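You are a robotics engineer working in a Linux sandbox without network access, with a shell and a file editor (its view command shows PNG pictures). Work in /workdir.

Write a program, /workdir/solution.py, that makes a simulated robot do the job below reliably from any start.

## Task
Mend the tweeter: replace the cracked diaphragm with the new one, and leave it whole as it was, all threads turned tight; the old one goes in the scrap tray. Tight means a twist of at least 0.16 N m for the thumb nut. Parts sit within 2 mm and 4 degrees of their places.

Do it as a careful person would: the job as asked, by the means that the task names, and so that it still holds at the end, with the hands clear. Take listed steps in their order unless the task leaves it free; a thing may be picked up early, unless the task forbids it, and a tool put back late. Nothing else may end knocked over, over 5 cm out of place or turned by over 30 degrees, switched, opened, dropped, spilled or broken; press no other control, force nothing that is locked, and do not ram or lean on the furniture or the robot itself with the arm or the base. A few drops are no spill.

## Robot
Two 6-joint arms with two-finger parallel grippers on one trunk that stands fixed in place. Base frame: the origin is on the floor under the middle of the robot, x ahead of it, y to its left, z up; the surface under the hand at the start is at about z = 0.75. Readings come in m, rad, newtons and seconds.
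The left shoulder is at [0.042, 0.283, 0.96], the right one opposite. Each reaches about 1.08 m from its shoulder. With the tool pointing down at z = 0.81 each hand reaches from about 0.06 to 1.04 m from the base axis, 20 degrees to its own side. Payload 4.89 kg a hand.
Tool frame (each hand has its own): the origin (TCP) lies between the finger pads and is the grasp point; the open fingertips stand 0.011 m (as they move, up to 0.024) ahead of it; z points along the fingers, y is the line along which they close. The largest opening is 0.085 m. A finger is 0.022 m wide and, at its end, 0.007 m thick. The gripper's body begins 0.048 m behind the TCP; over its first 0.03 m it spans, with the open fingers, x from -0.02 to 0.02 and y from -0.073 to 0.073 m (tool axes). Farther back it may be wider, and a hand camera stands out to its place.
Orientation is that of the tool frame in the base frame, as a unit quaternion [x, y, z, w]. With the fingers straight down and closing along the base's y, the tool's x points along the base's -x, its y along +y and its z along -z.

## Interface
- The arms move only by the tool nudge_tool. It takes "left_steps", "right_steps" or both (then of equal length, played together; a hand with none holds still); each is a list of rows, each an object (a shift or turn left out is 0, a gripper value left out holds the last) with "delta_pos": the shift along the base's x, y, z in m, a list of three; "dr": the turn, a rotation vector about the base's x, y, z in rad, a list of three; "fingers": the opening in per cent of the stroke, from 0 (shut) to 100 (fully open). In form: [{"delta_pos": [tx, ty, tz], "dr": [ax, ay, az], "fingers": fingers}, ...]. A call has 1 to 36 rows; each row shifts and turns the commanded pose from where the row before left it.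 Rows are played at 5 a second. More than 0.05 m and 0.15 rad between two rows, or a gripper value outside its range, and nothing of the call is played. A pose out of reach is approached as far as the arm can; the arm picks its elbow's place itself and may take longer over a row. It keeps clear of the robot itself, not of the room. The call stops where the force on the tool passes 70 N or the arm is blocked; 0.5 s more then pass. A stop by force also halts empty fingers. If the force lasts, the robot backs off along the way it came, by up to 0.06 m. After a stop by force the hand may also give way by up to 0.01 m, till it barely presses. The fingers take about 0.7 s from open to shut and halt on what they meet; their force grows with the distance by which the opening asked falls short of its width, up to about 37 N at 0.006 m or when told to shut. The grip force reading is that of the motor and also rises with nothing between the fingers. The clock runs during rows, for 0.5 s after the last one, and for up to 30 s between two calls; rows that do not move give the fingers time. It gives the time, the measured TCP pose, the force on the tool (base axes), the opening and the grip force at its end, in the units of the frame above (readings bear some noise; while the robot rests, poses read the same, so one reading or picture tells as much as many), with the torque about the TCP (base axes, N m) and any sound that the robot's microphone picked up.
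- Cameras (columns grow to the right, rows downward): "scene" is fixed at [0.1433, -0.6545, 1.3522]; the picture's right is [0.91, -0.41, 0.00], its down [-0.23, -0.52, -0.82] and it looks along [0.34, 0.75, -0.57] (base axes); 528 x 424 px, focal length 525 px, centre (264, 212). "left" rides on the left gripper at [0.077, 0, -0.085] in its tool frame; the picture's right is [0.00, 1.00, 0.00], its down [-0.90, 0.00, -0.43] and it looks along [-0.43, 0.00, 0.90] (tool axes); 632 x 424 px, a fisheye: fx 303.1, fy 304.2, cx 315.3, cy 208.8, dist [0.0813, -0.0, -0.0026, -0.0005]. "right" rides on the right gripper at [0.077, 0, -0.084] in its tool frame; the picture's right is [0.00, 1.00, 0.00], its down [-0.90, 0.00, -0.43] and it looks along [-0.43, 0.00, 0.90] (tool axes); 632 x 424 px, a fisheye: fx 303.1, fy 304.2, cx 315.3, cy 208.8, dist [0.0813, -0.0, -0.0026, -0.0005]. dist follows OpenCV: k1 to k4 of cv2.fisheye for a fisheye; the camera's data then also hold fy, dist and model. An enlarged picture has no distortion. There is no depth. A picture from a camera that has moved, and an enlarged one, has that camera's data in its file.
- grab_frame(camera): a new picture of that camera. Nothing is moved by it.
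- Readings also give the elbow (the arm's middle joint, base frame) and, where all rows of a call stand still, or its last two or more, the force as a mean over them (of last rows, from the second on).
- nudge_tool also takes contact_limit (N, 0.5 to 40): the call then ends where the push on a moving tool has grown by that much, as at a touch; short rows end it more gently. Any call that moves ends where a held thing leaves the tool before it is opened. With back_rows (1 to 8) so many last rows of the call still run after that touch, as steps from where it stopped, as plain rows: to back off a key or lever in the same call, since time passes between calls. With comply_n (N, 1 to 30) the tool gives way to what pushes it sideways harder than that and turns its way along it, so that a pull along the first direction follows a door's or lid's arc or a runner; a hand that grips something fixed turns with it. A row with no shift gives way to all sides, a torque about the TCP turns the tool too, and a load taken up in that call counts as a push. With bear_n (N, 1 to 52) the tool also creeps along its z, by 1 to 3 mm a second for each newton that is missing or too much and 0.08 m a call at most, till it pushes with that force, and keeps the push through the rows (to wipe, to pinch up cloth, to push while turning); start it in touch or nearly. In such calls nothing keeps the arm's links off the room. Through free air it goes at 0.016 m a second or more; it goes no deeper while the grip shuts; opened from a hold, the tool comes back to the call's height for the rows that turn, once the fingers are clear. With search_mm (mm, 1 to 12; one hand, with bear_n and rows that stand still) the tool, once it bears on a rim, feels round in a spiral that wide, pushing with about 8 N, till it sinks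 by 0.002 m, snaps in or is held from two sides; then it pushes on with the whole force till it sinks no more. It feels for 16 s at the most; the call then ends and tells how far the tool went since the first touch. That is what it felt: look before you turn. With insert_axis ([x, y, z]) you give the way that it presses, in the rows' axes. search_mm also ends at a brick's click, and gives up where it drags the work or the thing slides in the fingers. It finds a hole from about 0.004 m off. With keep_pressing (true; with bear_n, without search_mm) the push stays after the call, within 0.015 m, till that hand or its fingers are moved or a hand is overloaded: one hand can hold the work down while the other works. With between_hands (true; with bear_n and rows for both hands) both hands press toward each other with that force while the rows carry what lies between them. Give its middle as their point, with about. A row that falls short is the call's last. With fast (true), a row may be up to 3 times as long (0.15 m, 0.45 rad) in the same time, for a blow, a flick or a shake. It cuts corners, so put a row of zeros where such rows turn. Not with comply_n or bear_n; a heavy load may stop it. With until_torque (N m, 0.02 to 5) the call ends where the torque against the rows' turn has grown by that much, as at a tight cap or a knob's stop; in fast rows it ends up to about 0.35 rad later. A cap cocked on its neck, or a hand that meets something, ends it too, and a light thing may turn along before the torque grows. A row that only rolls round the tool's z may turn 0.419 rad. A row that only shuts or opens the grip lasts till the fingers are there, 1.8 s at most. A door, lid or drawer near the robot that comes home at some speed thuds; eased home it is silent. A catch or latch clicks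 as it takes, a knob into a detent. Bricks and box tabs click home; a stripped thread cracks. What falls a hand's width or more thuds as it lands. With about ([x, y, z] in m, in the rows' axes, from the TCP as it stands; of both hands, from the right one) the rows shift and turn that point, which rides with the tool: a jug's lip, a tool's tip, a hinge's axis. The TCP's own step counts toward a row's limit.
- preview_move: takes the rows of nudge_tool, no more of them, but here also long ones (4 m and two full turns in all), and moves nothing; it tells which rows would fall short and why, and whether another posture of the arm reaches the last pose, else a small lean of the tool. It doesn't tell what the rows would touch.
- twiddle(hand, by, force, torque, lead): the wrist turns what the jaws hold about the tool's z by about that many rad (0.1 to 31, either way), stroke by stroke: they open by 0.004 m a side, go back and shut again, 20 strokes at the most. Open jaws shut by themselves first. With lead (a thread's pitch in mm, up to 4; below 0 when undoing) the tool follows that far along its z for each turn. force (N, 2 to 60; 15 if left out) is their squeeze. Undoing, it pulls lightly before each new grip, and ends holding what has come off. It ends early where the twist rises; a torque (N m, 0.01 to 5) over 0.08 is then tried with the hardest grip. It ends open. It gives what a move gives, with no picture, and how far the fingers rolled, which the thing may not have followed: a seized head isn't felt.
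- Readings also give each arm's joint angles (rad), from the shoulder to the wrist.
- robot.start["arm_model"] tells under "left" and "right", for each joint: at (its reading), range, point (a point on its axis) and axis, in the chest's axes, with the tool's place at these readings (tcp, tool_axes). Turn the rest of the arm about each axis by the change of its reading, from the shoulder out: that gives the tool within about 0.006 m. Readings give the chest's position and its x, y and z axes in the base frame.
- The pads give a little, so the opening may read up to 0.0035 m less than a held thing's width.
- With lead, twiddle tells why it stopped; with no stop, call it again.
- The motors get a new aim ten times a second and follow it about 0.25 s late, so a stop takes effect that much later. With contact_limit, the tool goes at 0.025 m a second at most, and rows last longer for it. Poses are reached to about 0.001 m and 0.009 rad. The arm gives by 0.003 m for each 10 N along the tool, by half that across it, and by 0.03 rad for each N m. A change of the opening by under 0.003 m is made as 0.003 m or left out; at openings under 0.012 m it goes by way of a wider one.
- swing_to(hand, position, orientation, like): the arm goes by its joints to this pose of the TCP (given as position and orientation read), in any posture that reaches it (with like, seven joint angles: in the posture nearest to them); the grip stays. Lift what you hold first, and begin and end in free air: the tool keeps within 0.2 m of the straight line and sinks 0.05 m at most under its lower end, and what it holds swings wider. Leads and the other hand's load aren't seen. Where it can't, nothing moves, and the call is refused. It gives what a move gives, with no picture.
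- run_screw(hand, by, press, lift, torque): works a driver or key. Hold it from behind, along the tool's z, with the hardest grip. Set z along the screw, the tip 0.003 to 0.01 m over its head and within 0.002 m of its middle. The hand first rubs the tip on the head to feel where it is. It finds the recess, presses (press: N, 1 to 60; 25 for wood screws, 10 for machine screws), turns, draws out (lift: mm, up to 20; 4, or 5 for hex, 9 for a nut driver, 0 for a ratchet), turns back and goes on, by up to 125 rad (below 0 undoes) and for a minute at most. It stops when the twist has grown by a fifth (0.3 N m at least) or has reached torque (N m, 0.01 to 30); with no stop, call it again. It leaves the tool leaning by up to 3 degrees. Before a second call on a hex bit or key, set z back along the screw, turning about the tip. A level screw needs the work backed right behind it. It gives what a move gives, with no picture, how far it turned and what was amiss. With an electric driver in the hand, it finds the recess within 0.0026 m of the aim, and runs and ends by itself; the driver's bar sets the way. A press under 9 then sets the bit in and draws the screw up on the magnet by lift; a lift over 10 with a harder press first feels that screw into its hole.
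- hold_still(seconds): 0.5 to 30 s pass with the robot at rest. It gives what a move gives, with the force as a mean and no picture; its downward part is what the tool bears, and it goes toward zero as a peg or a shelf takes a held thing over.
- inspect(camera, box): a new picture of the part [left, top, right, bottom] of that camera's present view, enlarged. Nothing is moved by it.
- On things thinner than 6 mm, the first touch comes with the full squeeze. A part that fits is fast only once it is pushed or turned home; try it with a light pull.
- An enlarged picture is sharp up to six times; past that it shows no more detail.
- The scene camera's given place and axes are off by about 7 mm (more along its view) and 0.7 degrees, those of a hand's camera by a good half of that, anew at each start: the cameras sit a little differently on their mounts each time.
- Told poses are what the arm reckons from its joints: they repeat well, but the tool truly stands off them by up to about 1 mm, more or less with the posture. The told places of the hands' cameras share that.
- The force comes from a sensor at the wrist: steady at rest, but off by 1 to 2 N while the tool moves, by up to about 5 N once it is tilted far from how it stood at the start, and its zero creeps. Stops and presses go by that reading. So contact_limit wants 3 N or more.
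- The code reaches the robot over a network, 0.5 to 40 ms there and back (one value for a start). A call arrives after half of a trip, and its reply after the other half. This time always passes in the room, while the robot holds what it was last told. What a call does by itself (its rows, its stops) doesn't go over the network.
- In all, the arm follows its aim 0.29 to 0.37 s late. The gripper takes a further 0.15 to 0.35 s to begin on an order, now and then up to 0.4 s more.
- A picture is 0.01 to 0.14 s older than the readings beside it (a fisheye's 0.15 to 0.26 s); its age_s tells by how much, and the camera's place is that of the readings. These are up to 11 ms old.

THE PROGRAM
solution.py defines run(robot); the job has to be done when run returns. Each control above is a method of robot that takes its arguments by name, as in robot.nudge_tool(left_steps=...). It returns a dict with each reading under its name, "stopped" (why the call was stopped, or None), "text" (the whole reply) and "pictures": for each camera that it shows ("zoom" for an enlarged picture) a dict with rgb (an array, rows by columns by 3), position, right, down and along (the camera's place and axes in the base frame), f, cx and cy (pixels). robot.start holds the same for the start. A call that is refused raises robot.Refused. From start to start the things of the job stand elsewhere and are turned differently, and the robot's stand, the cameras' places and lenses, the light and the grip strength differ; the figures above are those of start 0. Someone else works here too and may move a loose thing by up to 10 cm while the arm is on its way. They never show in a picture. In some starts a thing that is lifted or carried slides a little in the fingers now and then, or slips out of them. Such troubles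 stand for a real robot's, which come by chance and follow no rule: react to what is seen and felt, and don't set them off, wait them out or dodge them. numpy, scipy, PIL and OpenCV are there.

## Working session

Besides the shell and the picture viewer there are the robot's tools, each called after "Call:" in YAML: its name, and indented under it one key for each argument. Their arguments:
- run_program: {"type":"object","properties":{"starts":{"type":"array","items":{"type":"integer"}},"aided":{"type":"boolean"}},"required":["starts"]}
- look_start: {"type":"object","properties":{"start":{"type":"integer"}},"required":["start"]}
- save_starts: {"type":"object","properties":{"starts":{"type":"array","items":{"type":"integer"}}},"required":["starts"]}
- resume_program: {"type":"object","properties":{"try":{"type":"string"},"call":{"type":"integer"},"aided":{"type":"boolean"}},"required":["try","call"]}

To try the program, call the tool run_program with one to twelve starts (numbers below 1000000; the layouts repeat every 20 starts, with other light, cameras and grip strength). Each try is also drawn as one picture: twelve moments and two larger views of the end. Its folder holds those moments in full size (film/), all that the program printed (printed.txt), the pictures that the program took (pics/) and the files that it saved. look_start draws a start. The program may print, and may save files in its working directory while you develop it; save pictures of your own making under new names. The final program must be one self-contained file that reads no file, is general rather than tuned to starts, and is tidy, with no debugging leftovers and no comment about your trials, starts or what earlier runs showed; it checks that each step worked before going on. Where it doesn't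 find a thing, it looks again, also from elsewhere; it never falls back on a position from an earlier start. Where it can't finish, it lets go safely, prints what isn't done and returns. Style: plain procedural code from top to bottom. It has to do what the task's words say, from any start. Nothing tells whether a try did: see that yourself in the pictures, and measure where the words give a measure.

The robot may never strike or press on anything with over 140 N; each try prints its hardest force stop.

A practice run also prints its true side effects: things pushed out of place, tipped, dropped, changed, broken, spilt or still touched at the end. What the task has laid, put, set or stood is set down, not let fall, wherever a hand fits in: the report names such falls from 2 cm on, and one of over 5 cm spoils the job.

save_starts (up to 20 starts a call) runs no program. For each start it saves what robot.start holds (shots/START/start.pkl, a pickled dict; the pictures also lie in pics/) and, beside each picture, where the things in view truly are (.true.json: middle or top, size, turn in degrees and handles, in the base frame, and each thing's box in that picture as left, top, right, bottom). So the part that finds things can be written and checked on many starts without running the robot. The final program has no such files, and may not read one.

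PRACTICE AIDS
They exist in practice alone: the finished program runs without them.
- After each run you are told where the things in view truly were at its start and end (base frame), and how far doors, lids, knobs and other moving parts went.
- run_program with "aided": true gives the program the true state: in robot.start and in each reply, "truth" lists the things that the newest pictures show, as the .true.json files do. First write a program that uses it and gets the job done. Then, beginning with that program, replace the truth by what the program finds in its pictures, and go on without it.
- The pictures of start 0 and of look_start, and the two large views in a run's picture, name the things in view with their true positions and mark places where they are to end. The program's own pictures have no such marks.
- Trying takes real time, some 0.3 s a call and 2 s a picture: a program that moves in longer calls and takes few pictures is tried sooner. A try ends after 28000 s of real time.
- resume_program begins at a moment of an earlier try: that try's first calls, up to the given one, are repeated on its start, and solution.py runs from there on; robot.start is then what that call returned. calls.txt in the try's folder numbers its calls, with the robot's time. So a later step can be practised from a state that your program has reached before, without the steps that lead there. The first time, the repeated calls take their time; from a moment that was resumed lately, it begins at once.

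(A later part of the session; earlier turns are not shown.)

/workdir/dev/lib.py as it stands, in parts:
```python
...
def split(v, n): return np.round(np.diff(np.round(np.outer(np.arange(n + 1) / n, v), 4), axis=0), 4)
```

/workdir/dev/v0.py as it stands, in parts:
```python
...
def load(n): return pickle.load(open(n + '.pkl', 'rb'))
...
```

Call:
run_program:
  starts: [100,101,102,103,104,105,106,107,108,109]

```text
start 100: the program ran to its end; ended at 1104 s after 779 calls; force stops 0; side effects: none; picture: runs/031_start100/film.png
truly, at the start (base frame, m): new diaphragm middle [0.487, -0.098, 0.768], turned -90.0 degrees; tweeter cover middle [0.442, 0.03, 0.822], turned -90.0 degrees; thumb nut middle [0.479, 0.03, 0.846], turned -90.0 degrees; thumb nut middle [0.424, 0.062, 0.846], turned -90.0 degrees; thumb nut middle [0.424, -0.002, 0.846], turned -90.0 degrees; scrap tray top [0.427, -0.215, 0.764], turned -90.0 degrees; paper roll middle [0.625, 0.205, 0.778], turned 180.0 degrees; heavy stapler lever middle [0.887, 0.235, 0.954], turned to -0.0 degrees (shut 0.0, open 32.0); letter middle [0.668, -0.45, 0.752], turned -178.0 degrees; letter middle [0.668, -0.45, 0.751], turned -180.0 degrees; staple strip middle [0.63, 0.29, 0.755], turned -90.0 degrees; adding machine total key middle [0.779, -0.229, 0.781], slid to -0.0 (shut 0.0, open 0.003); scrap tray middle [0.427, -0.215, 0.772], turned -90.0 degrees; adding machine plus key middle [0.806, -0.257, 0.787], slid to -0.0 (shut 0.0, open 0.003); tweeter leaflet middle [0.65, -0.06, 0.881], turned -90.0 degrees; adding machine zero key middle [0.779, -0.201, 0.781], slid to -0.0 (shut 0.0, open 0.003)
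truly, at the end (base frame, m): tweeter cover middle [0.442, 0.03, 0.822], turned -91.0 degrees; thumb nut middle [0.479, 0.03, 0.846], turned -137.0 degrees; thumb nut middle [0.424, 0.063, 0.846], turned -137.0 degrees; thumb nut middle [0.423, -0.002, 0.846], turned -138.0 degrees; cracked diaphragm middle [0.422, -0.215, 0.772], turned -90.0 degrees; scrap tray top [0.427, -0.215, 0.764], turned -90.0 degrees; scrap tray middle [0.427, -0.215, 0.772], turned -90.0 degrees; tweeter leaflet middle [0.65, -0.06, 0.881], turned -90.0 degrees; tweeter magnet middle [0.442, 0.03, 0.804], turned -91.0 degrees; repair work board middle [0.442, 0.03, 0.758], turned -90.0 degrees; letter middle [0.668, -0.45, 0.752], turned -178.0 degrees; letter middle [0.668, -0.45, 0.751], turned -180.0 degrees
truly, parts that move: heavy stapler lever turns from 0 (shut) to 32 (open) degrees: -0 at the start, -0 to -0 on the way, -0 at the end; adding machine total key slides from 0 (shut) to 3 (open) mm: -0 at the start, -0 to -0 on the way, -0 at the end; adding machine plus key slides from 0 (shut) to 3 (open) mm: -0 at the start, -0 to -0 on the way, -0 at the end; adding machine zero key slides from 0 (shut) to 3 (open) mm: -0 at the start, -0 to -0 on the way, -0 at the end; adding machine three key slides from 0 (shut) to 3 (open) mm: -0 at the start, -0 to -0 on the way, -0 at the end; adding machine minus key slides from 0 (shut) to 3 (open) mm: -0 at the start, -0 to -0 on the way, -0 at the end; hole punch lever turns from 0 (shut) to 34 (open) degrees: -0 at the start, -0 to -0 on the way, -0 at the end; adding machine one key slides from 0 (shut) to 3 (open) mm: -0 at the start, -0 to -0 on the way, -0 at the end
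fit the new diaphragm: the fingers met something on the way down
The tweeter is mended.

start 101: the program ran to its end; ended at 1151 s after 767 calls; force stops 0; side effects: none; picture: runs/031_start101/film.png
truly, at the start (base frame, m): new diaphragm middle [0.387, -0.048, 0.768], turned -90.0 degrees; tweeter cover middle [0.342, 0.08, 0.822], turned -90.0 degrees; thumb nut middle [0.379, 0.08, 0.846], turned -90.0 degrees; thumb nut middle [0.324, 0.112, 0.846], turned -90.0 degrees; thumb nut middle [0.324, 0.048, 0.846], turned -90.0 degrees; scrap tray top [0.327, -0.165, 0.764], turned -90.0 degrees; heavy stapler lever middle [0.787, 0.285, 0.954], turned to -0.0 degrees (shut 0.0, open 32.0); adding machine total key middle [0.679, -0.179, 0.781], slid to -0.0 (shut 0.0, open 0.003); tweeter leaflet middle [0.553, -0.001, 0.881], turned -88.0 degrees; adding machine zero key middle [0.679, -0.151, 0.781], slid to -0.0 (shut 0.0, open 0.003); adding machine three key middle [0.706, -0.179, 0.787], slid to -0.0 (shut 0.0, open 0.003); adding machine two key middle [0.706, -0.151, 0.787], slid to -0.0 (shut 0.0, open 0.003); adding machine plus key middle [0.706, -0.207, 0.787], slid to -0.0 (shut 0.0, open 0.003); adding machine one key middle [0.706, -0.123, 0.787], slid to -0.0 (shut 0.0, open 0.003); adding machine six key middle [0.733, -0.179, 0.793], slid to -0.0 (shut 0.0, open 0.003); adding machine five key middle [0.733, -0.151, 0.793], slid to -0.0 (shut 0.0, open 0.003)
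truly, at the end (base frame, m): tweeter cover middle [0.342, 0.081, 0.822], turned -90.0 degrees; thumb nut middle [0.379, 0.08, 0.846], turned -143.0 degrees; thumb nut middle [0.324, 0.114, 0.846], turned -143.0 degrees; thumb nut middle [0.323, 0.05, 0.846], turned -130.0 degrees; cracked diaphragm middle [0.321, -0.164, 0.772], turned -89.0 degrees; scrap tray top [0.327, -0.165, 0.764], turned -90.0 degrees; scrap tray middle [0.327, -0.165, 0.772], turned -90.0 degrees; tweeter leaflet middle [0.553, -0.001, 0.881], turned -88.0 degrees; letter middle [0.568, -0.4, 0.752], turned -178.0 degrees; letter middle [0.568, -0.4, 0.751], turned 180.0 degrees; tweeter magnet middle [0.342, 0.081, 0.804], turned -92.0 degrees; wad of receipts middle [0.38, -0.72, 0.754], turned -76.0 degrees; repair work board middle [0.342, 0.08, 0.758], turned -90.0 degrees
truly, parts that move: heavy stapler lever turns from 0 (shut) to 32 (open) degrees: -0 at the start, -0 to -0 on the way, -0 at the end; adding machine total key slides from 0 (shut) to 3 (open) mm: -0 at the start, -0 to -0 on the way, -0 at the end; adding machine zero key slides from 0 (shut) to 3 (open) mm: -0 at the start, -0 to -0 on the way, -0 at the end; adding machine three key slides from 0 (shut) to 3 (open) mm: -0 at the start, -0 to -0 on the way, -0 at the end; adding machine two key slides from 0 (shut) to 3 (open) mm: -0 at the start, -0 to -0 on the way, -0 at the end; adding machine plus key slides from 0 (shut) to 3 (open) mm: -0 at the start, -0 to -0 on the way, -0 at the end; adding machine one key slides from 0 (shut) to 3 (open) mm: -0 at the start, -0 to -0 on the way, -0 at the end; adding machine six key slides from 0 (shut) to 3 (open) mm: -0 at the start, -0 to -0 on the way, -0 at the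 end
The tweeter is mended.

start 102: the program ran to its end; ended at 1099 s after 754 calls; force stops 0; side effects: none; picture: runs/031_start102/film.png
truly, at the start (base frame, m): new diaphragm middle [0.437, -0.048, 0.768], turned -90.0 degrees; tweeter cover middle [0.392, 0.08, 0.822], turned -90.0 degrees; thumb nut middle [0.429, 0.08, 0.846], turned -90.0 degrees; thumb nut middle [0.374, 0.112, 0.846], turned -90.0 degrees; thumb nut middle [0.374, 0.048, 0.846], turned -90.0 degrees; scrap tray top [0.377, -0.165, 0.764], turned -90.0 degrees; heavy stapler lever middle [0.837, 0.285, 0.954], turned to -0.0 degrees (shut 0.0, open 32.0); paper roll middle [0.575, 0.255, 0.778], turned 180.0 degrees; staple strip middle [0.58, 0.34, 0.755], turned -90.0 degrees; tweeter leaflet middle [0.612, -0.02, 0.881], turned -90.0 degrees; pencil middle [0.64, 0.425, 0.753], turned -90.0 degrees; pencil middle [0.64, 0.449, 0.753], turned -90.0 degrees; pencil middle [0.64, 0.473, 0.753], turned -90.0 degrees; pencil middle [0.64, 0.497, 0.753], turned -90.0 degrees; scrap tray middle [0.377, -0.165, 0.772], turned -90.0 degrees; adding machine total key middle [0.729, -0.179, 0.781], slid to -0.0 (shut 0.0, open 0.003)
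truly, at the end (base frame, m): tweeter cover middle [0.392, 0.081, 0.822], turned -90.0 degrees; thumb nut middle [0.428, 0.081, 0.846], turned 177.0 degrees; thumb nut middle [0.373, 0.113, 0.846], turned 177.0 degrees; thumb nut middle [0.372, 0.049, 0.846], turned 177.0 degrees; cracked diaphragm middle [0.371, -0.164, 0.772], turned -90.0 degrees; scrap tray top [0.377, -0.165, 0.764], turned -90.0 degrees; scrap tray middle [0.377, -0.165, 0.772], turned -90.0 degrees; tweeter leaflet middle [0.612, -0.02, 0.881], turned -90.0 degrees; tweeter magnet middle [0.391, 0.081, 0.804], turned -90.0 degrees; letter middle [0.618, -0.4, 0.752], turned -178.0 degrees; letter middle [0.618, -0.4, 0.751], turned 180.0 degrees; wad of receipts middle [0.43, -0.72, 0.754], turned -76.0 degrees; repair work board middle [0.392, 0.08, 0.758], turned -90.0 degrees
truly, parts that move: heavy stapler lever turns from 0 (shut) to 32 (open) degrees: -0 at the start, -0 to -0 on the way, -0 at the end; adding machine total key slides from 0 (shut) to 3 (open) mm: -0 at the start, -0 to -0 on the way, -0 at the end; adding machine zero key slides from 0 (shut) to 3 (open) mm: -0 at the start, -0 to -0 on the way, -0 at the end; label printer print key slides from 0 (shut) to 3 (open) mm: -0 at the start, -0 to -0 on the way, -0 at the end; adding machine one key slides from 0 (shut) to 3 (open) mm: -0 at the start, -0 to -0 on the way, -0 at the end; adding machine two key slides from 0 (shut) to 3 (open) mm: -0 at the start, -0 to -0 on the way, -0 at the end; adding machine three key slides from 0 (shut) to 3 (open) mm: -0 at the start, -0 to -0 on the way, -0 at the end; adding machine plus key slides from 0 (shut) to 3 (open) mm: -0 at the start, -0 to -0 on the way, -0 at the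 end
The tweeter is mended.

start 103: the program ran to its end; ended at 1164 s after 802 calls; force stops 0; side effects: none; picture: runs/031_start103/film.png
truly, at the start (base frame, m): new diaphragm middle [0.487, 0.052, 0.768], turned -90.0 degrees; tweeter cover middle [0.442, 0.18, 0.822], turned -90.0 degrees; thumb nut middle [0.479, 0.18, 0.846], turned -90.0 degrees; thumb nut middle [0.424, 0.212, 0.846], turned -90.0 degrees; thumb nut middle [0.424, 0.148, 0.846], turned -90.0 degrees; scrap tray top [0.427, -0.065, 0.764], turned -90.0 degrees; paper roll middle [0.625, 0.355, 0.778], turned 180.0 degrees; scrap tray middle [0.427, -0.065, 0.772], turned -90.0 degrees; staple strip middle [0.63, 0.44, 0.755], turned -90.0 degrees; tweeter leaflet middle [0.66, 0.097, 0.881], turned -88.0 degrees; heavy stapler lever middle [0.887, 0.385, 0.954], turned to -0.0 degrees (shut 0.0, open 32.0); pencil middle [0.69, 0.525, 0.753], turned -90.0 degrees; pencil middle [0.69, 0.549, 0.753], turned -90.0 degrees; adding machine total key middle [0.779, -0.079, 0.781], slid to -0.0 (shut 0.0, open 0.003); pencil middle [0.69, 0.573, 0.753], turned -90.0 degrees; pencil middle [0.69, 0.597, 0.753], turned -90.0 degrees
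truly, at the end (base frame, m): tweeter cover middle [0.443, 0.18, 0.822], turned -90.0 degrees; thumb nut middle [0.48, 0.18, 0.846], turned 161.0 degrees; thumb nut middle [0.424, 0.212, 0.846], turned 130.0 degrees; thumb nut middle [0.424, 0.148, 0.846], turned 177.0 degrees; cracked diaphragm middle [0.422, -0.064, 0.772], turned -96.0 degrees; scrap tray top [0.427, -0.065, 0.764], turned -90.0 degrees; scrap tray middle [0.427, -0.065, 0.772], turned -90.0 degrees; wad of receipts middle [0.48, -0.62, 0.754], turned -76.0 degrees; tweeter leaflet middle [0.66, 0.097, 0.881], turned -88.0 degrees; tax form middle [0.385, -0.67, 0.756], its own corners [[0.221, -0.61, 0.735], [0.286, -0.816, 0.751], [0.551, -0.73, 0.758], [0.484, -0.524, 0.758]], 100% lying open; tweeter magnet middle [0.443, 0.18, 0.804], turned -90.0 degrees; repair work board middle [0.442, 0.18, 0.758], turned -90.0 degrees
truly, parts that move: heavy stapler lever turns from 0 (shut) to 32 (open) degrees: -0 at the start, -0 to -0 on the way, -0 at the end; adding machine total key slides from 0 (shut) to 3 (open) mm: -0 at the start, -0 to -0 on the way, -0 at the end; adding machine three key slides from 0 (shut) to 3 (open) mm: -0 at the start, -0 to -0 on the way, -0 at the end; adding machine plus key slides from 0 (shut) to 3 (open) mm: -0 at the start, -0 to -0 on the way, -0 at the end; adding machine six key slides from 0 (shut) to 3 (open) mm: -0 at the start, -0 to -0 on the way, -0 at the end; adding machine minus key slides from 0 (shut) to 3 (open) mm: -0 at the start, -0 to -0 on the way, -0 at the end
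fit the ring: it slipped out of the fingers
screw on nut 2: it slipped out of the fingers
The tweeter is mended.

start 104: the program ran to its end; ended at 1102 s after 763 calls; force stops 0; side effects: none; picture: runs/031_start104/film.png
truly, at the start (base frame, m): new diaphragm middle [0.487, 0.052, 0.768], turned -90.0 degrees; tweeter cover middle [0.442, 0.18, 0.822], turned -90.0 degrees; thumb nut middle [0.479, 0.18, 0.846], turned -90.0 degrees; thumb nut middle [0.424, 0.212, 0.846], turned -90.0 degrees; thumb nut middle [0.424, 0.148, 0.846], turned -90.0 degrees; scrap tray top [0.427, -0.065, 0.764], turned -90.0 degrees; paper roll middle [0.625, 0.355, 0.778], turned 180.0 degrees; heavy stapler lever middle [0.887, 0.385, 0.954], turned to -0.0 degrees (shut 0.0, open 32.0); staple strip middle [0.63, 0.44, 0.755], turned -90.0 degrees; pencil middle [0.69, 0.525, 0.753], turned -90.0 degrees; pencil middle [0.69, 0.549, 0.753], turned -90.0 degrees; pencil middle [0.69, 0.573, 0.753], turned -90.0 degrees; pencil middle [0.69, 0.597, 0.753], turned -90.0 degrees; tweeter leaflet middle [0.655, 0.092, 0.881], turned -91.0 degrees; scrap tray middle [0.427, -0.065, 0.772], turned -90.0 degrees; heavy stapler middle [0.87, 0.385, 0.802], turned -90.0 degrees
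truly, at the end (base frame, m): tweeter cover middle [0.443, 0.18, 0.822], turned -90.0 degrees; thumb nut middle [0.479, 0.179, 0.846], turned 177.0 degrees; thumb nut middle [0.424, 0.212, 0.846], turned 132.0 degrees; thumb nut middle [0.423, 0.148, 0.846], turned -139.0 degrees; cracked diaphragm middle [0.421, -0.066, 0.772], turned -90.0 degrees; scrap tray top [0.427, -0.065, 0.764], turned -90.0 degrees; scrap tray middle [0.427, -0.065, 0.772], turned -90.0 degrees; wad of receipts middle [0.48, -0.62, 0.754], turned -76.0 degrees; tweeter leaflet middle [0.655, 0.092, 0.881], turned -91.0 degrees; tax form middle [0.385, -0.67, 0.756], its own corners [[0.221, -0.61, 0.735], [0.286, -0.816, 0.751], [0.551, -0.73, 0.758], [0.484, -0.524, 0.758]], 100% lying open; tweeter magnet middle [0.442, 0.18, 0.804], turned -91.0 degrees; repair work board middle [0.442, 0.18, 0.758], turned -90.0 degrees
truly, parts that move: heavy stapler lever turns from 0 (shut) to 32 (open) degrees: -0 at the start, -0 to -0 on the way, -0 at the end; adding machine zero key slides from 0 (shut) to 3 (open) mm: -0 at the start, -0 to -0 on the way, -0 at the end; adding machine plus key slides from 0 (shut) to 3 (open) mm: -0 at the start, -0 to -0 on the way, -0 at the end; adding machine two key slides from 0 (shut) to 3 (open) mm: -0 at the start, -0 to -0 on the way, -0 at the end; hole punch lever turns from 0 (shut) to 34 (open) degrees: -0 at the start, -0 to -0 on the way, -0 at the end; adding machine minus key slides from 0 (shut) to 3 (open) mm: -0 at the start, -0 to -0 on the way, -0 at the end
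take off the ring: it slipped out of the fingers
The tweeter is mended.

start 105: the program ran to its end; ended at 1207 s after 793 calls; force stops 0; side effects: none; picture: runs/031_start105/film.png
truly, at the start (base frame, m): new diaphragm middle [0.437, 0.002, 0.768], turned -90.0 degrees; tweeter cover middle [0.392, 0.13, 0.822], turned -90.0 degrees; thumb nut middle [0.429, 0.13, 0.846], turned -90.0 degrees; thumb nut middle [0.374, 0.162, 0.846], turned -90.0 degrees; thumb nut middle [0.374, 0.098, 0.846], turned -90.0 degrees; scrap tray top [0.377, -0.115, 0.764], turned -90.0 degrees; adding machine plus key middle [0.756, -0.157, 0.787], slid to -0.0 (shut 0.0, open 0.003); adding machine total key middle [0.729, -0.129, 0.781], slid to -0.0 (shut 0.0, open 0.003); adding machine minus key middle [0.783, -0.157, 0.793], slid to -0.0 (shut 0.0, open 0.003); adding machine three key middle [0.756, -0.129, 0.787], slid to -0.0 (shut 0.0, open 0.003); adding machine six key middle [0.783, -0.129, 0.793], slid to -0.0 (shut 0.0, open 0.003); adding machine zero key middle [0.729, -0.101, 0.781], slid to -0.0 (shut 0.0, open 0.003); adding machine clear key middle [0.811, -0.157, 0.799], slid to -0.0 (shut 0.0, open 0.003); adding machine two key middle [0.756, -0.101, 0.787], slid to -0.0 (shut 0.0, open 0.003); adding machine nine key middle [0.811, -0.129, 0.799], slid to -0.0 (shut 0.0, open 0.003); adding machine five key middle [0.783, -0.101, 0.793], slid to -0.0 (shut 0.0, open 0.003)
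truly, at the end (base frame, m): tweeter cover middle [0.392, 0.131, 0.822], turned -91.0 degrees; thumb nut middle [0.429, 0.129, 0.846], turned -165.0 degrees; thumb nut middle [0.374, 0.163, 0.846], turned 177.0 degrees; thumb nut middle [0.373, 0.098, 0.846], turned -128.0 degrees; cracked diaphragm middle [0.372, -0.115, 0.772], turned -90.0 degrees; scrap tray top [0.377, -0.115, 0.764], turned -90.0 degrees; scrap tray middle [0.377, -0.115, 0.772], turned -90.0 degrees; tweeter leaflet middle [0.596, 0.043, 0.881], turned -90.0 degrees; wad of receipts middle [0.43, -0.67, 0.754], turned -76.0 degrees; tweeter magnet middle [0.392, 0.13, 0.804], turned -91.0 degrees; letter middle [0.618, -0.35, 0.752], turned -178.0 degrees; letter middle [0.618, -0.35, 0.751], turned 180.0 degrees; repair work board middle [0.392, 0.13, 0.758], turned -90.0 degrees; tax form middle [0.335, -0.72, 0.756], its own corners [[0.171, -0.66, 0.735], [0.236, -0.866, 0.751], [0.501, -0.78, 0.758], [0.434, -0.574, 0.758]], 100% lying open
truly, parts that move: adding machine plus key slides from 0 (shut) to 3 (open) mm: -0 at the start, -0 to -0 on the way, -0 at the end; adding machine total key slides from 0 (shut) to 3 (open) mm: -0 at the start, -0 to -0 on the way, -0 at the end; adding machine minus key slides from 0 (shut) to 3 (open) mm: -0 at the start, -0 to -0 on the way, -0 at the end; adding machine three key slides from 0 (shut) to 3 (open) mm: -0 at the start, -0 to -0 on the way, -0 at the end; adding machine six key slides from 0 (shut) to 3 (open) mm: -0 at the start, -0 to -0 on the way, -0 at the end; adding machine zero key slides from 0 (shut) to 3 (open) mm: -0 at the start, -0 to -0 on the way, -0 at the end; adding machine clear key slides from 0 (shut) to 3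 (open) mm: -0 at the start, -0 to -0 on the way, -0 at the end; adding machine two key slides from 0 (shut) to 3 (open) mm: -0 at the start, -0 to -0 on the way, -0 at the end
screw on nut 1: the fingers did not close on it
The tweeter is mended.

start 106: the program ran to its end; ended at 1126 s after 750 calls; force stops 0; side effects: none; picture: runs/031_start106/film.png
truly, at the start (base frame, m): new diaphragm middle [0.387, 0.052, 0.768], turned -90.0 degrees; tweeter cover middle [0.342, 0.18, 0.822], turned -90.0 degrees; thumb nut middle [0.379, 0.18, 0.846], turned -90.0 degrees; thumb nut middle [0.324, 0.212, 0.846], turned -90.0 degrees; thumb nut middle [0.324, 0.148, 0.846], turned -90.0 degrees; scrap tray top [0.327, -0.065, 0.764], turned -90.0 degrees; tweeter leaflet middle [0.551, 0.088, 0.881], turned -90.0 degrees; paper roll middle [0.525, 0.355, 0.778], turned 180.0 degrees; staple strip middle [0.53, 0.44, 0.755], turned -90.0 degrees; pencil middle [0.59, 0.525, 0.753], turned -90.0 degrees; adding machine eight key middle [0.761, -0.051, 0.799], slid to -0.0 (shut 0.0, open 0.003); adding machine seven key middle [0.761, -0.023, 0.799], slid to -0.0 (shut 0.0, open 0.003); adding machine nine key middle [0.761, -0.079, 0.799], slid to -0.0 (shut 0.0, open 0.003); pencil middle [0.59, 0.549, 0.753], turned -90.0 degrees; adding machine clear key middle [0.761, -0.107, 0.799], slid to -0.0 (shut 0.0, open 0.003); pencil middle [0.59, 0.573, 0.753], turned -90.0 degrees
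truly, at the end (base frame, m): tweeter cover middle [0.341, 0.18, 0.822], turned -90.0 degrees; thumb nut middle [0.378, 0.179, 0.846], turned 177.0 degrees; thumb nut middle [0.323, 0.211, 0.846], turned 179.0 degrees; thumb nut middle [0.322, 0.147, 0.846], turned 176.0 degrees; cracked diaphragm middle [0.319, -0.065, 0.772], turned -89.0 degrees; scrap tray top [0.327, -0.066, 0.764], turned -90.0 degrees; scrap tray middle [0.327, -0.066, 0.772], turned -90.0 degrees; wad of receipts middle [0.38, -0.62, 0.754], turned -76.0 degrees; tweeter leaflet middle [0.551, 0.088, 0.881], turned -90.0 degrees; tweeter magnet middle [0.341, 0.179, 0.804], turned -90.0 degrees; tax form middle [0.285, -0.67, 0.756], its own corners [[0.121, -0.61, 0.735], [0.186, -0.816, 0.751], [0.451, -0.73, 0.758], [0.384, -0.524, 0.758]], 100% lying open; letter middle [0.568, -0.3, 0.752], turned -178.0 degrees; letter middle [0.568, -0.3, 0.751], turned 180.0 degrees; repair work board middle [0.342, 0.179, 0.758], turned -90.0 degrees
truly, parts that move: adding machine eight key slides from 0 (shut) to 3 (open) mm: -0 at the start, -0 to -0 on the way, -0 at the end; adding machine seven key slides from 0 (shut) to 3 (open) mm: -0 at the start, -0 to -0 on the way, -0 at the end; adding machine nine key slides from 0 (shut) to 3 (open) mm: -0 at the start, -0 to -0 on the way, -0 at the end; adding machine clear key slides from 0 (shut) to 3 (open) mm: -0 at the start, -0 to -0 on the way, -0 at the end; adding machine power key slides from 0 (shut) to 3 (open) mm: -0 at the start, -0 to -0 on the way, -0 at the end; heavy stapler lever turns from 0 (shut) to 32 (open) degrees: -0 at the start, -0 to -0 on the way, -0 at the end; hole punch lever turns from 0 (shut) to 34 (open)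 degrees: -0 at the start, -0 to -0 on the way, -0 at the end; hole punch chad tray slides from 0 (shut) to 120 (open) mm: 0 at the start, 0 to 0 on the way, 0 at the end
take off the cover: it slipped out of the fingers
take off the pad: it slipped out of the fingers
The tweeter is mended.

start 107: the program ran to its end; ended at 1101 s after 779 calls; force stops 0; side effects: none; picture: runs/031_start107/film.png
truly, at the start (base frame, m): new diaphragm middle [0.387, 0.002, 0.768], turned -90.0 degrees; tweeter cover middle [0.342, 0.13, 0.822], turned -90.0 degrees; thumb nut middle [0.379, 0.13, 0.846], turned -90.0 degrees; thumb nut middle [0.324, 0.162, 0.846], turned -90.0 degrees; thumb nut middle [0.324, 0.098, 0.846], turned -90.0 degrees; scrap tray top [0.327, -0.115, 0.764], turned -90.0 degrees; heavy stapler lever middle [0.787, 0.335, 0.954], turned to -0.0 degrees (shut 0.0, open 32.0); adding machine total key middle [0.679, -0.129, 0.781], slid to -0.0 (shut 0.0, open 0.003); adding machine zero key middle [0.679, -0.101, 0.781], slid to -0.0 (shut 0.0, open 0.003); adding machine three key middle [0.706, -0.129, 0.787], slid to -0.0 (shut 0.0, open 0.003); adding machine two key middle [0.706, -0.101, 0.787], slid to -0.0 (shut 0.0, open 0.003); adding machine plus key middle [0.706, -0.157, 0.787], slid to -0.0 (shut 0.0, open 0.003); tweeter leaflet middle [0.55, 0.04, 0.881], turned -90.0 degrees; adding machine one key middle [0.706, -0.073, 0.787], slid to -0.0 (shut 0.0, open 0.003); adding machine six key middle [0.733, -0.129, 0.793], slid to -0.0 (shut 0.0, open 0.003); adding machine five key middle [0.733, -0.101, 0.793], slid to -0.0 (shut 0.0, open 0.003)
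truly, at the end (base frame, m): tweeter cover middle [0.343, 0.131, 0.822], turned -89.0 degrees; thumb nut middle [0.379, 0.131, 0.846], turned -162.0 degrees; thumb nut middle [0.324, 0.163, 0.846], turned -138.0 degrees; thumb nut middle [0.324, 0.099, 0.846], turned -141.0 degrees; cracked diaphragm middle [0.323, -0.115, 0.772], turned -90.0 degrees; scrap tray top [0.327, -0.115, 0.764], turned -90.0 degrees; scrap tray middle [0.327, -0.115, 0.772], turned -90.0 degrees; tweeter leaflet middle [0.55, 0.04, 0.881], turned -90.0 degrees; wad of receipts middle [0.38, -0.67, 0.754], turned -76.0 degrees; letter middle [0.568, -0.35, 0.752], turned -178.0 degrees; letter middle [0.568, -0.35, 0.751], turned 180.0 degrees; tweeter magnet middle [0.342, 0.131, 0.804], turned -90.0 degrees; repair work board middle [0.342, 0.13, 0.758], turned -90.0 degrees; tax form middle [0.285, -0.72, 0.756], its own corners [[0.121, -0.66, 0.735], [0.186, -0.866, 0.751], [0.451, -0.78, 0.758], [0.384, -0.574, 0.758]], 100% lying open
truly, parts that move: heavy stapler lever turns from 0 (shut) to 32 (open) degrees: -0 at the start, -0 to -0 on the way, -0 at the end; adding machine total key slides from 0 (shut) to 3 (open) mm: -0 at the start, -0 to -0 on the way, -0 at the end; adding machine zero key slides from 0 (shut) to 3 (open) mm: -0 at the start, -0 to -0 on the way, -0 at the end; adding machine three key slides from 0 (shut) to 3 (open) mm: -0 at the start, -0 to -0 on the way, -0 at the end; adding machine two key slides from 0 (shut) to 3 (open) mm: -0 at the start, -0 to -0 on the way, -0 at the end; adding machine plus key slides from 0 (shut) to 3 (open) mm: -0 at the start, -0 to -0 on the way, -0 at the end; adding machine one key slides from 0 (shut) to 3 (open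) mm: -0 at the start, -0 to -0 on the way, -0 at the end; adding machine six key slides from 0 (shut) to 3 (open) mm: -0 at the start, -0 to -0 on the way, -0 at the end
The tweeter is mended.

start 108: the program ran to its end; ended at 1129 s after 769 calls; force stops 0; side effects: none; picture: runs/031_start108/film.png
truly, at the start (base frame, m): new diaphragm middle [0.387, 0.002, 0.768], turned -90.0 degrees; tweeter cover middle [0.342, 0.13, 0.822], turned -90.0 degrees; thumb nut middle [0.379, 0.13, 0.846], turned -90.0 degrees; thumb nut middle [0.324, 0.162, 0.846], turned -90.0 degrees; thumb nut middle [0.324, 0.098, 0.846], turned -90.0 degrees; scrap tray top [0.327, -0.115, 0.764], turned -90.0 degrees; paper roll middle [0.525, 0.305, 0.778], turned 180.0 degrees; staple strip middle [0.53, 0.39, 0.755], turned -90.0 degrees; pencil middle [0.59, 0.475, 0.753], turned -90.0 degrees; tweeter leaflet middle [0.565, 0.033, 0.881], turned -90.0 degrees; pencil middle [0.59, 0.499, 0.753], turned -90.0 degrees; pencil middle [0.59, 0.523, 0.753], turned -90.0 degrees; heavy stapler lever middle [0.787, 0.335, 0.954], turned to -0.0 degrees (shut 0.0, open 32.0); pencil middle [0.59, 0.547, 0.753], turned -90.0 degrees; label cassette middle [0.57, 0.62, 0.774], turned -90.0 degrees; adding machine seven key middle [0.761, -0.073, 0.799], slid to -0.0 (shut 0.0, open 0.003)
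truly, at the end (base frame, m): tweeter cover middle [0.343, 0.131, 0.822], turned -90.0 degrees; thumb nut middle [0.379, 0.131, 0.846], turned -153.0 degrees; thumb nut middle [0.324, 0.163, 0.846], turned -137.0 degrees; thumb nut middle [0.323, 0.099, 0.846], turned -126.0 degrees; cracked diaphragm middle [0.322, -0.115, 0.772], turned -89.0 degrees; scrap tray top [0.327, -0.115, 0.764], turned -90.0 degrees; scrap tray middle [0.327, -0.115, 0.772], turned -90.0 degrees; tweeter leaflet middle [0.565, 0.033, 0.881], turned -90.0 degrees; wad of receipts middle [0.38, -0.67, 0.754], turned -76.0 degrees; letter middle [0.568, -0.35, 0.752], turned -178.0 degrees; letter middle [0.568, -0.35, 0.751], turned 180.0 degrees; tweeter magnet middle [0.342, 0.131, 0.804], turned -90.0 degrees; repair work board middle [0.342, 0.13, 0.758], turned -90.0 degrees; tax form middle [0.285, -0.72, 0.756], its own corners [[0.121, -0.66, 0.735], [0.186, -0.866, 0.751], [0.451, -0.78, 0.758], [0.384, -0.574, 0.758]], 100% lying open
truly, parts that move: heavy stapler lever turns from 0 (shut) to 32 (open) degrees: -0 at the start, -0 to -0 on the way, -0 at the end; adding machine seven key slides from 0 (shut) to 3 (open) mm: -0 at the start, -0 to -0 on the way, -0 at the end; adding machine eight key slides from 0 (shut) to 3 (open) mm: -0 at the start, -0 to -0 on the way, -0 at the end; adding machine nine key slides from 0 (shut) to 3 (open) mm: -0 at the start, -0 to -0 on the way, -0 at the end; adding machine clear key slides from 0 (shut) to 3 (open) mm: -0 at the start, -0 to -0 on the way, -0 at the end
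The tweeter is mended.

start 109: the program ran to its end; ended at 1071 s after 752 calls; force stops 0; side effects: none; picture: runs/031_start109/film.png
truly, at the start (base frame, m): new diaphragm middle [0.387, 0.002, 0.768], turned -90.0 degrees; tweeter cover middle [0.342, 0.13, 0.822], turned -90.0 degrees; thumb nut middle [0.379, 0.13, 0.846], turned -90.0 degrees; thumb nut middle [0.324, 0.162, 0.846], turned -90.0 degrees; thumb nut middle [0.324, 0.098, 0.846], turned -90.0 degrees; scrap tray top [0.327, -0.115, 0.764], turned -90.0 degrees; tweeter leaflet middle [0.545, 0.026, 0.881], turned -90.0 degrees; heavy stapler lever middle [0.787, 0.335, 0.954], turned to -0.0 degrees (shut 0.0, open 32.0); paper roll middle [0.525, 0.305, 0.778], turned 180.0 degrees; staple strip middle [0.53, 0.39, 0.755], turned -90.0 degrees; pencil middle [0.59, 0.475, 0.753], turned -90.0 degrees; hole punch lever middle [0.829, 0.114, 0.929], turned to -0.0 degrees (shut 0.0, open 34.0); pencil middle [0.59, 0.499, 0.753], turned -90.0 degrees; adding machine power key middle [0.796, -0.183, 0.806], slid to -0.0 (shut 0.0, open 0.003); adding machine middle [0.782, -0.115, 0.781], turned -90.0 degrees; scrap tray middle [0.327, -0.115, 0.772], turned -90.0 degrees
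truly, at the end (base frame, m): tweeter cover middle [0.342, 0.129, 0.822], turned -89.0 degrees; thumb nut middle [0.379, 0.129, 0.846], turned -149.0 degrees; thumb nut middle [0.324, 0.162, 0.846], turned -126.0 degrees; thumb nut middle [0.323, 0.098, 0.846], turned -147.0 degrees; cracked diaphragm middle [0.322, -0.116, 0.772], turned -90.0 degrees; scrap tray top [0.327, -0.115, 0.764], turned -90.0 degrees; scrap tray middle [0.327, -0.115, 0.772], turned -90.0 degrees; tweeter leaflet middle [0.545, 0.026, 0.881], turned -90.0 degrees; wad of receipts middle [0.38, -0.67, 0.754], turned -76.0 degrees; letter middle [0.568, -0.35, 0.752], turned -178.0 degrees; letter middle [0.568, -0.35, 0.751], turned 180.0 degrees; tweeter magnet middle [0.342, 0.129, 0.804], turned -90.0 degrees; repair work board middle [0.342, 0.13, 0.758], turned -90.0 degrees; tax form middle [0.285, -0.72, 0.756], its own corners [[0.121, -0.66, 0.735], [0.186, -0.866, 0.751], [0.451, -0.78, 0.758], [0.384, -0.574, 0.758]], 100% lying open
truly, parts that move: heavy stapler lever turns from 0 (shut) to 32 (open) degrees: -0 at the start, -0 to -0 on the way, -0 at the end; hole punch lever turns from 0 (shut) to 34 (open) degrees: -0 at the start, -0 to -0 on the way, -0 at the end; adding machine power key slides from 0 (shut) to 3 (open) mm: -0 at the start, -0 to -0 on the way, -0 at the end
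The tweeter is mended.
```

```bash
cd /workdir; ls runs/031_start100; ls runs/031_start100/pics | head -8; ls runs/031_start100/pics | wc -l; ls runs/031_start100/film; tail -5 runs/031_start100/calls.txt; cat runs/031_start100/pics/$(ls runs/031_start100/pics | grep json | tail -1)
```

```text
calls.txt
film
film.png
pics
printed.txt
solution.py
000_left.json
000_left.png
000_right.json
000_right.png
000_scene.json
000_scene.png
006_left.json
006_left.png
178
00_0s.png
01_38s.png
02_84s.png
03_126s.png
04_177s.png
05_249s.png
06_383s.png
07_527s.png
08_653s.png
09_773s.png
10_951s.png
11_1104s.png
775 1100.8 s nudge_tool
776 1100.8 s inspect
777 1102.2 s nudge_tool
778 1102.2 s grab_frame
779 1104.4 s nudge_tool
{"position": [0.346, -0.2153, 1.006], "right": [0.0032, 1.0, 0.005], "down": [0.9052, -0.005, 0.4249], "along": [0.4249, 0.0031, -0.9052], "f": 303.1, "cx": 315.3, "cy": 208.8, "fy": 304.2, "dist": [0.0813, -0.0, -0.0026, -0.0005], "model": "fisheye", "age_s": 0.199}
```

View /workdir/runs/031_start106/film.png

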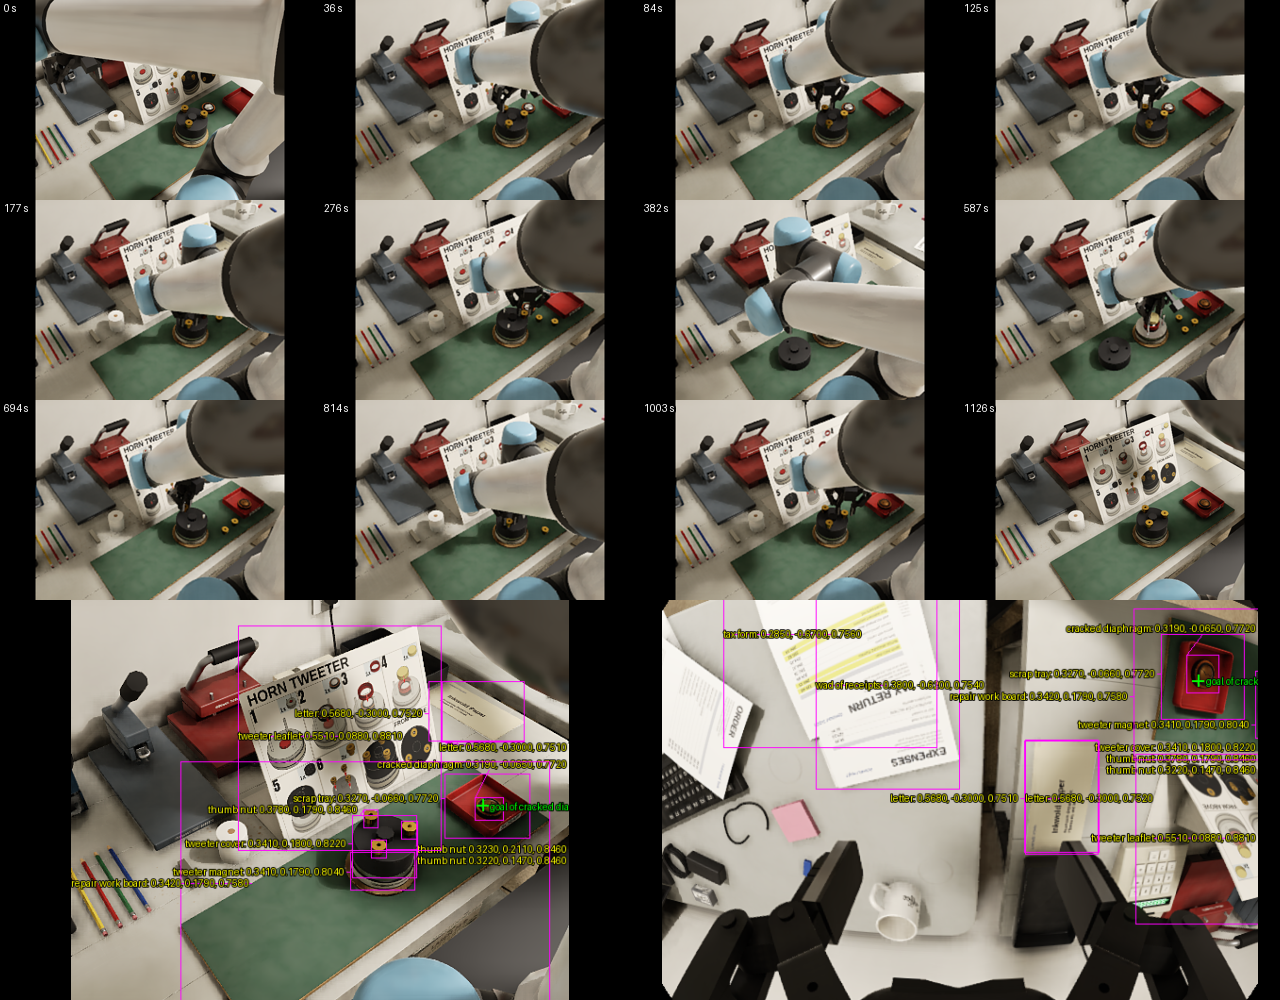

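```bash
cd /workdir; cat > dev/sheet.py <<'E'
import sys, glob, json, numpy as np, cv2
rows=[]
for d in sorted(glob.glob('runs/'+sys.argv[1])):
    z=sorted(glob.glob(d+'/pics/*zoom.json'))
    J=[json.load(open(f)) for f in z]
    P=np.array([j['position'] for j in J])
    C=P[4]  # last calibration view is over the tweeter
    pairs=[i for i in range(len(z)-1) if abs(P[i+1,1]-P[i,1]-0.07)<0.004 and abs(P[i+1,0]-P[i,0])<0.004 and abs((P[i,1]+P[i+1,1])/2-C[1])<0.006 and abs(P[i,0]-C[0])<0.006]
    ims=[]
    for i in pairs[-4:]:
        im=cv2.imread(z[i].replace('.json','.png')); j=J[i]
        p=np.array([C[0]+0.077,C[1],0.81])-P[i]; x,y,w=[p@j[k] for k in('right','down','along')]
        u,v=int(j['cx']+j['f']*x/w),int(j['cy']+j['f']*y/w); r=int(j['f']*0.056/w)
        im=cv2.copyMakeBorder(im,r,r,r,r,cv2.BORDER_CONSTANT)[v:v+2*r,u:u+2*r]
        im=cv2.resize(im,(190,190),interpolation=cv2.INTER_AREA)
        cv2.putText(im,d.split('start')[1]+':'+z[i].split('/')[-1][:3],(2,14),0,0.45,(0,255,255),1); ims.append(im)
    while len(ims)<4: ims.append(np.zeros((190,190,3),np.uint8))
    rows.append(np.hstack(ims)); print(d,len(pairs))
if len(rows)%2: rows.append(0*rows[0])
cv2.imwrite('pics/'+sys.argv[2],np.vstack([np.hstack(rows[i:i+2]) for i in range(0,len(rows),2)]))
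E
python dev/sheet.py '031_*' layers031.png
```

```text
runs/031_start100 4
runs/031_start101 4
runs/031_start102 4
runs/031_start103 4
runs/031_start104 4
runs/031_start105 4
runs/031_start106 4
runs/031_start107 4
runs/031_start108 4
runs/031_start109 4
```

View /workdir/pics/layers031.png

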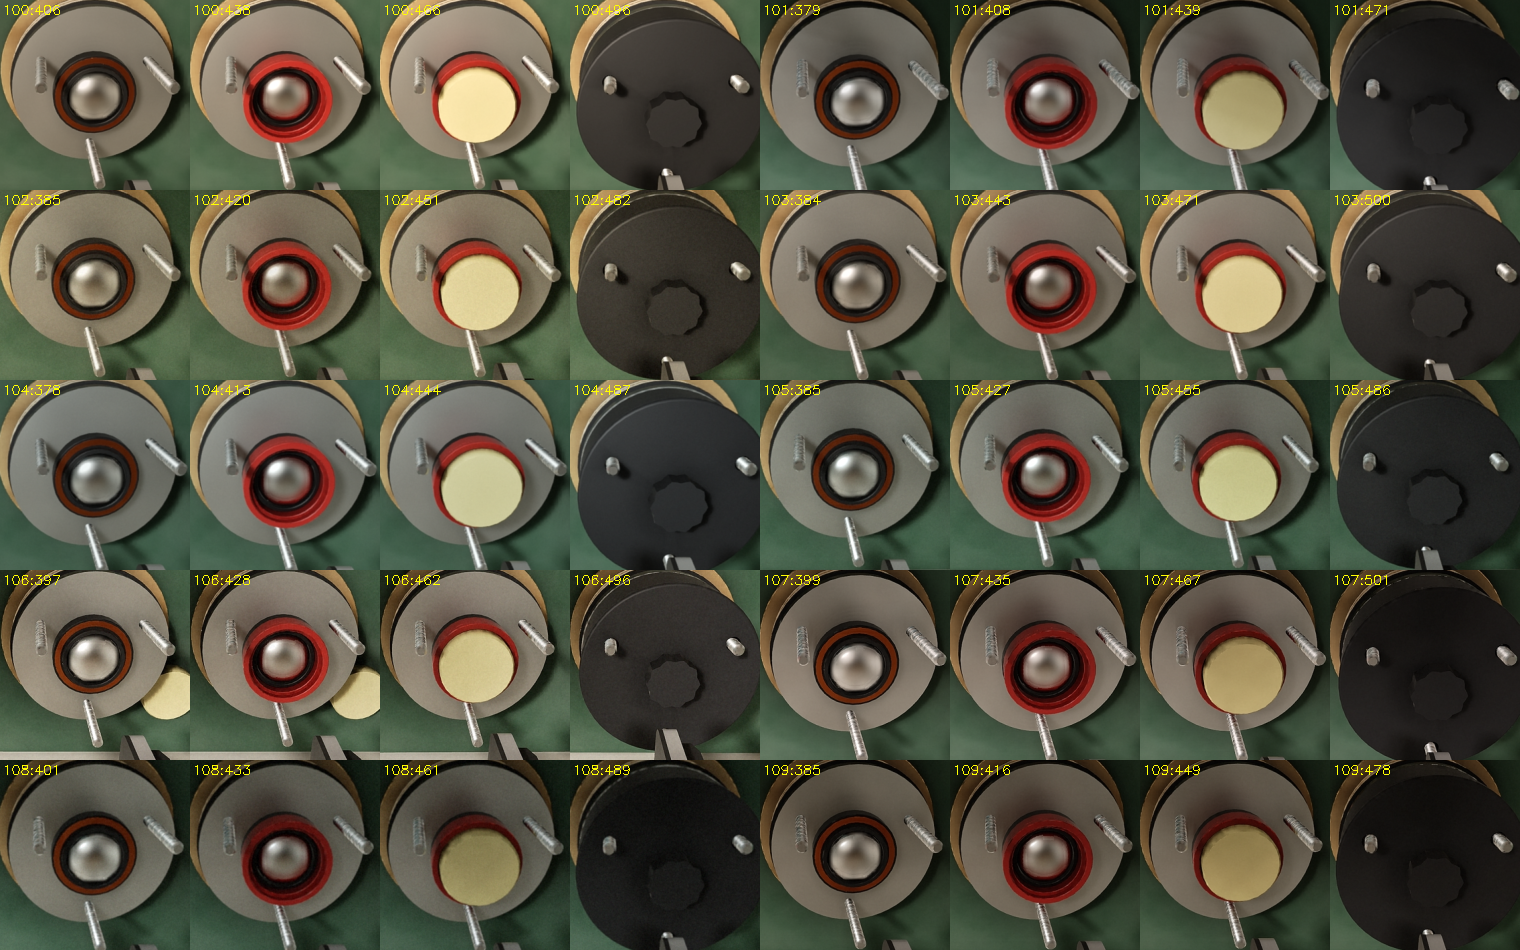

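```bash
cd /workdir; cat > dev/strip.py <<'E'
import sys, glob, json, numpy as np, cv2
d=sys.argv[1]
for f in sorted(glob.glob(f'runs/{d}/pics/*.json')):
    j=json.load(open(f)); n=f.split('/')[-1]
    if int(sys.argv[2])<=int(n[:3])<=int(sys.argv[3]): print(n[:-5], np.round(np.array(j['position'])+[0.077,0,-0.845],3), end=' | ')
print()
E
python dev/strip.py 031_start100 345 410; python dev/strip.py 031_start105 486 560; python dev/strip.py 031_start106 235 345; python dev/strip.py 031_start104 270 330; python dev/strip.py 031_start103 384 445;  python dev/strip.py 031_start103 570 660
```

```text
347_zoom [ 0.422 -0.214  0.076] | 354_zoom [ 0.423 -0.214  0.161] | 356_left [ 0.423 -0.215  0.161] | 359_zoom [0.442 0.031 0.159] | 361_zoom [ 0.488 -0.099  0.16 ] | 371_left [ 0.488 -0.098  0.21 ] | 374_zoom [ 0.514 -0.187  0.171] | 376_zoom [ 0.513 -0.118  0.169] | 380_zoom [0.444 0.031 0.161] | 382_zoom [ 0.514 -0.152  0.16 ] | 392_zoom [0.444 0.029 0.132] | 396_zoom [0.443 0.03  0.074] | 406_zoom [ 0.443 -0.004  0.171] | 408_zoom [0.443 0.065 0.169] | 
486_zoom [0.394 0.095 0.17 ] | 488_zoom [0.394 0.166 0.17 ] | 492_zoom [0.431 0.13  0.159] | 494_zoom [0.371 0.01  0.161] | 506_left [0.372 0.01  0.21 ] | 509_zoom [ 0.441 -0.046  0.17 ] | 512_zoom [0.441 0.023 0.17 ] | 516_zoom [0.431 0.13  0.16 ] | 518_zoom [ 0.442 -0.012  0.159] | 527_zoom [0.431 0.13  0.144] | 531_zoom [0.431 0.13  0.131] | 
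248_zoom [0.274 0.088 0.084] | 256_left [0.343 0.179 0.218] | 261_zoom [0.343 0.18  0.157] | 277_left [0.341 0.329 0.208] | 280_zoom [0.342 0.294 0.167] | 282_zoom [0.341 0.364 0.167] | 285_left [0.343 0.179 0.218] | 292_zoom [0.343 0.179 0.157] | 306_left [0.384 0.331 0.207] | 309_zoom [0.388 0.212 0.167] | 311_zoom [0.386 0.28  0.167] | 314_left [0.342 0.179 0.217] | 322_zoom [0.342 0.18  0.157] | 338_zoom [0.407 0.439 0.072] | 
270_zoom [0.441 0.33  0.113] | 279_left [0.444 0.18  0.22 ] | 283_zoom [0.442 0.178 0.159] | 295_zoom [0.379 0.41  0.077] | 303_left [0.444 0.18  0.22 ] | 307_zoom [0.443 0.18  0.16 ] | 321_left [0.51  0.438 0.209] | 324_zoom [0.507 0.404 0.169] | 327_zoom [0.509 0.475 0.169] | 330_zoom [0.443 0.18  0.159] | 
384_zoom [0.444 0.144 0.17 ] | 386_zoom [0.444 0.215 0.17 ] | 390_zoom [0.444 0.181 0.159] | 393_zoom [0.505 0.442 0.16 ] | 405_left [0.476 0.318 0.21 ] | 408_zoom [0.503 0.385 0.169] | 410_zoom [0.504 0.457 0.17 ] | 414_zoom [0.444 0.18  0.159] | 417_zoom [0.505 0.421 0.159] | 426_zoom [0.444 0.179 0.131] | 430_zoom [0.443 0.179 0.082] | 435_zoom [0.443 0.18  0.079] | 443_zoom [0.444 0.144 0.17 ] | 445_zoom [0.444 0.215 0.17 ] | 
590_zoom [0.481 0.146 0.17 ] | 592_zoom [0.48  0.215 0.17 ] | 596_zoom [0.426 0.21  0.16 ] | 598_zoom [0.38  0.032 0.16 ] | 609_left [0.382 0.032 0.21 ] | 612_zoom [0.383 0.003 0.169] | 614_zoom [0.382 0.072 0.17 ] | 618_zoom [0.424 0.211 0.16 ] | 620_zoom [0.384 0.038 0.16 ] | 630_zoom [0.425 0.21  0.145] | 634_zoom [0.426 0.211 0.132] | 
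```

```bash
cd /workdir; python - <<'E'
import cv2, numpy as np
items=[('100','361_zoom'),('100','371_left'),('105','494_zoom'),('105','506_left'),('106','277_left'),('106','306_left'),('104','321_left'),('103','405_left'),('103','609_left')]
ims=[]
for s,n in items:
    im=cv2.imread(f'runs/031_start{s}/pics/{n}.png'); h,w=im.shape[:2]
    k=min(500/w,335/h); im=cv2.resize(im,None,fx=k,fy=k,interpolation=cv2.INTER_AREA)
    im=cv2.copyMakeBorder(im,0,335-im.shape[0],0,500-im.shape[1],cv2.BORDER_CONSTANT)
    cv2.putText(im,s+' '+n,(4,18),0,0.6,(0,255,255),2); ims.append(im)
cv2.imwrite('pics/events031.png',np.vstack([np.hstack(ims[i:i+3]) for i in (0,3,6)]))
E
```

```text
(no output)
```

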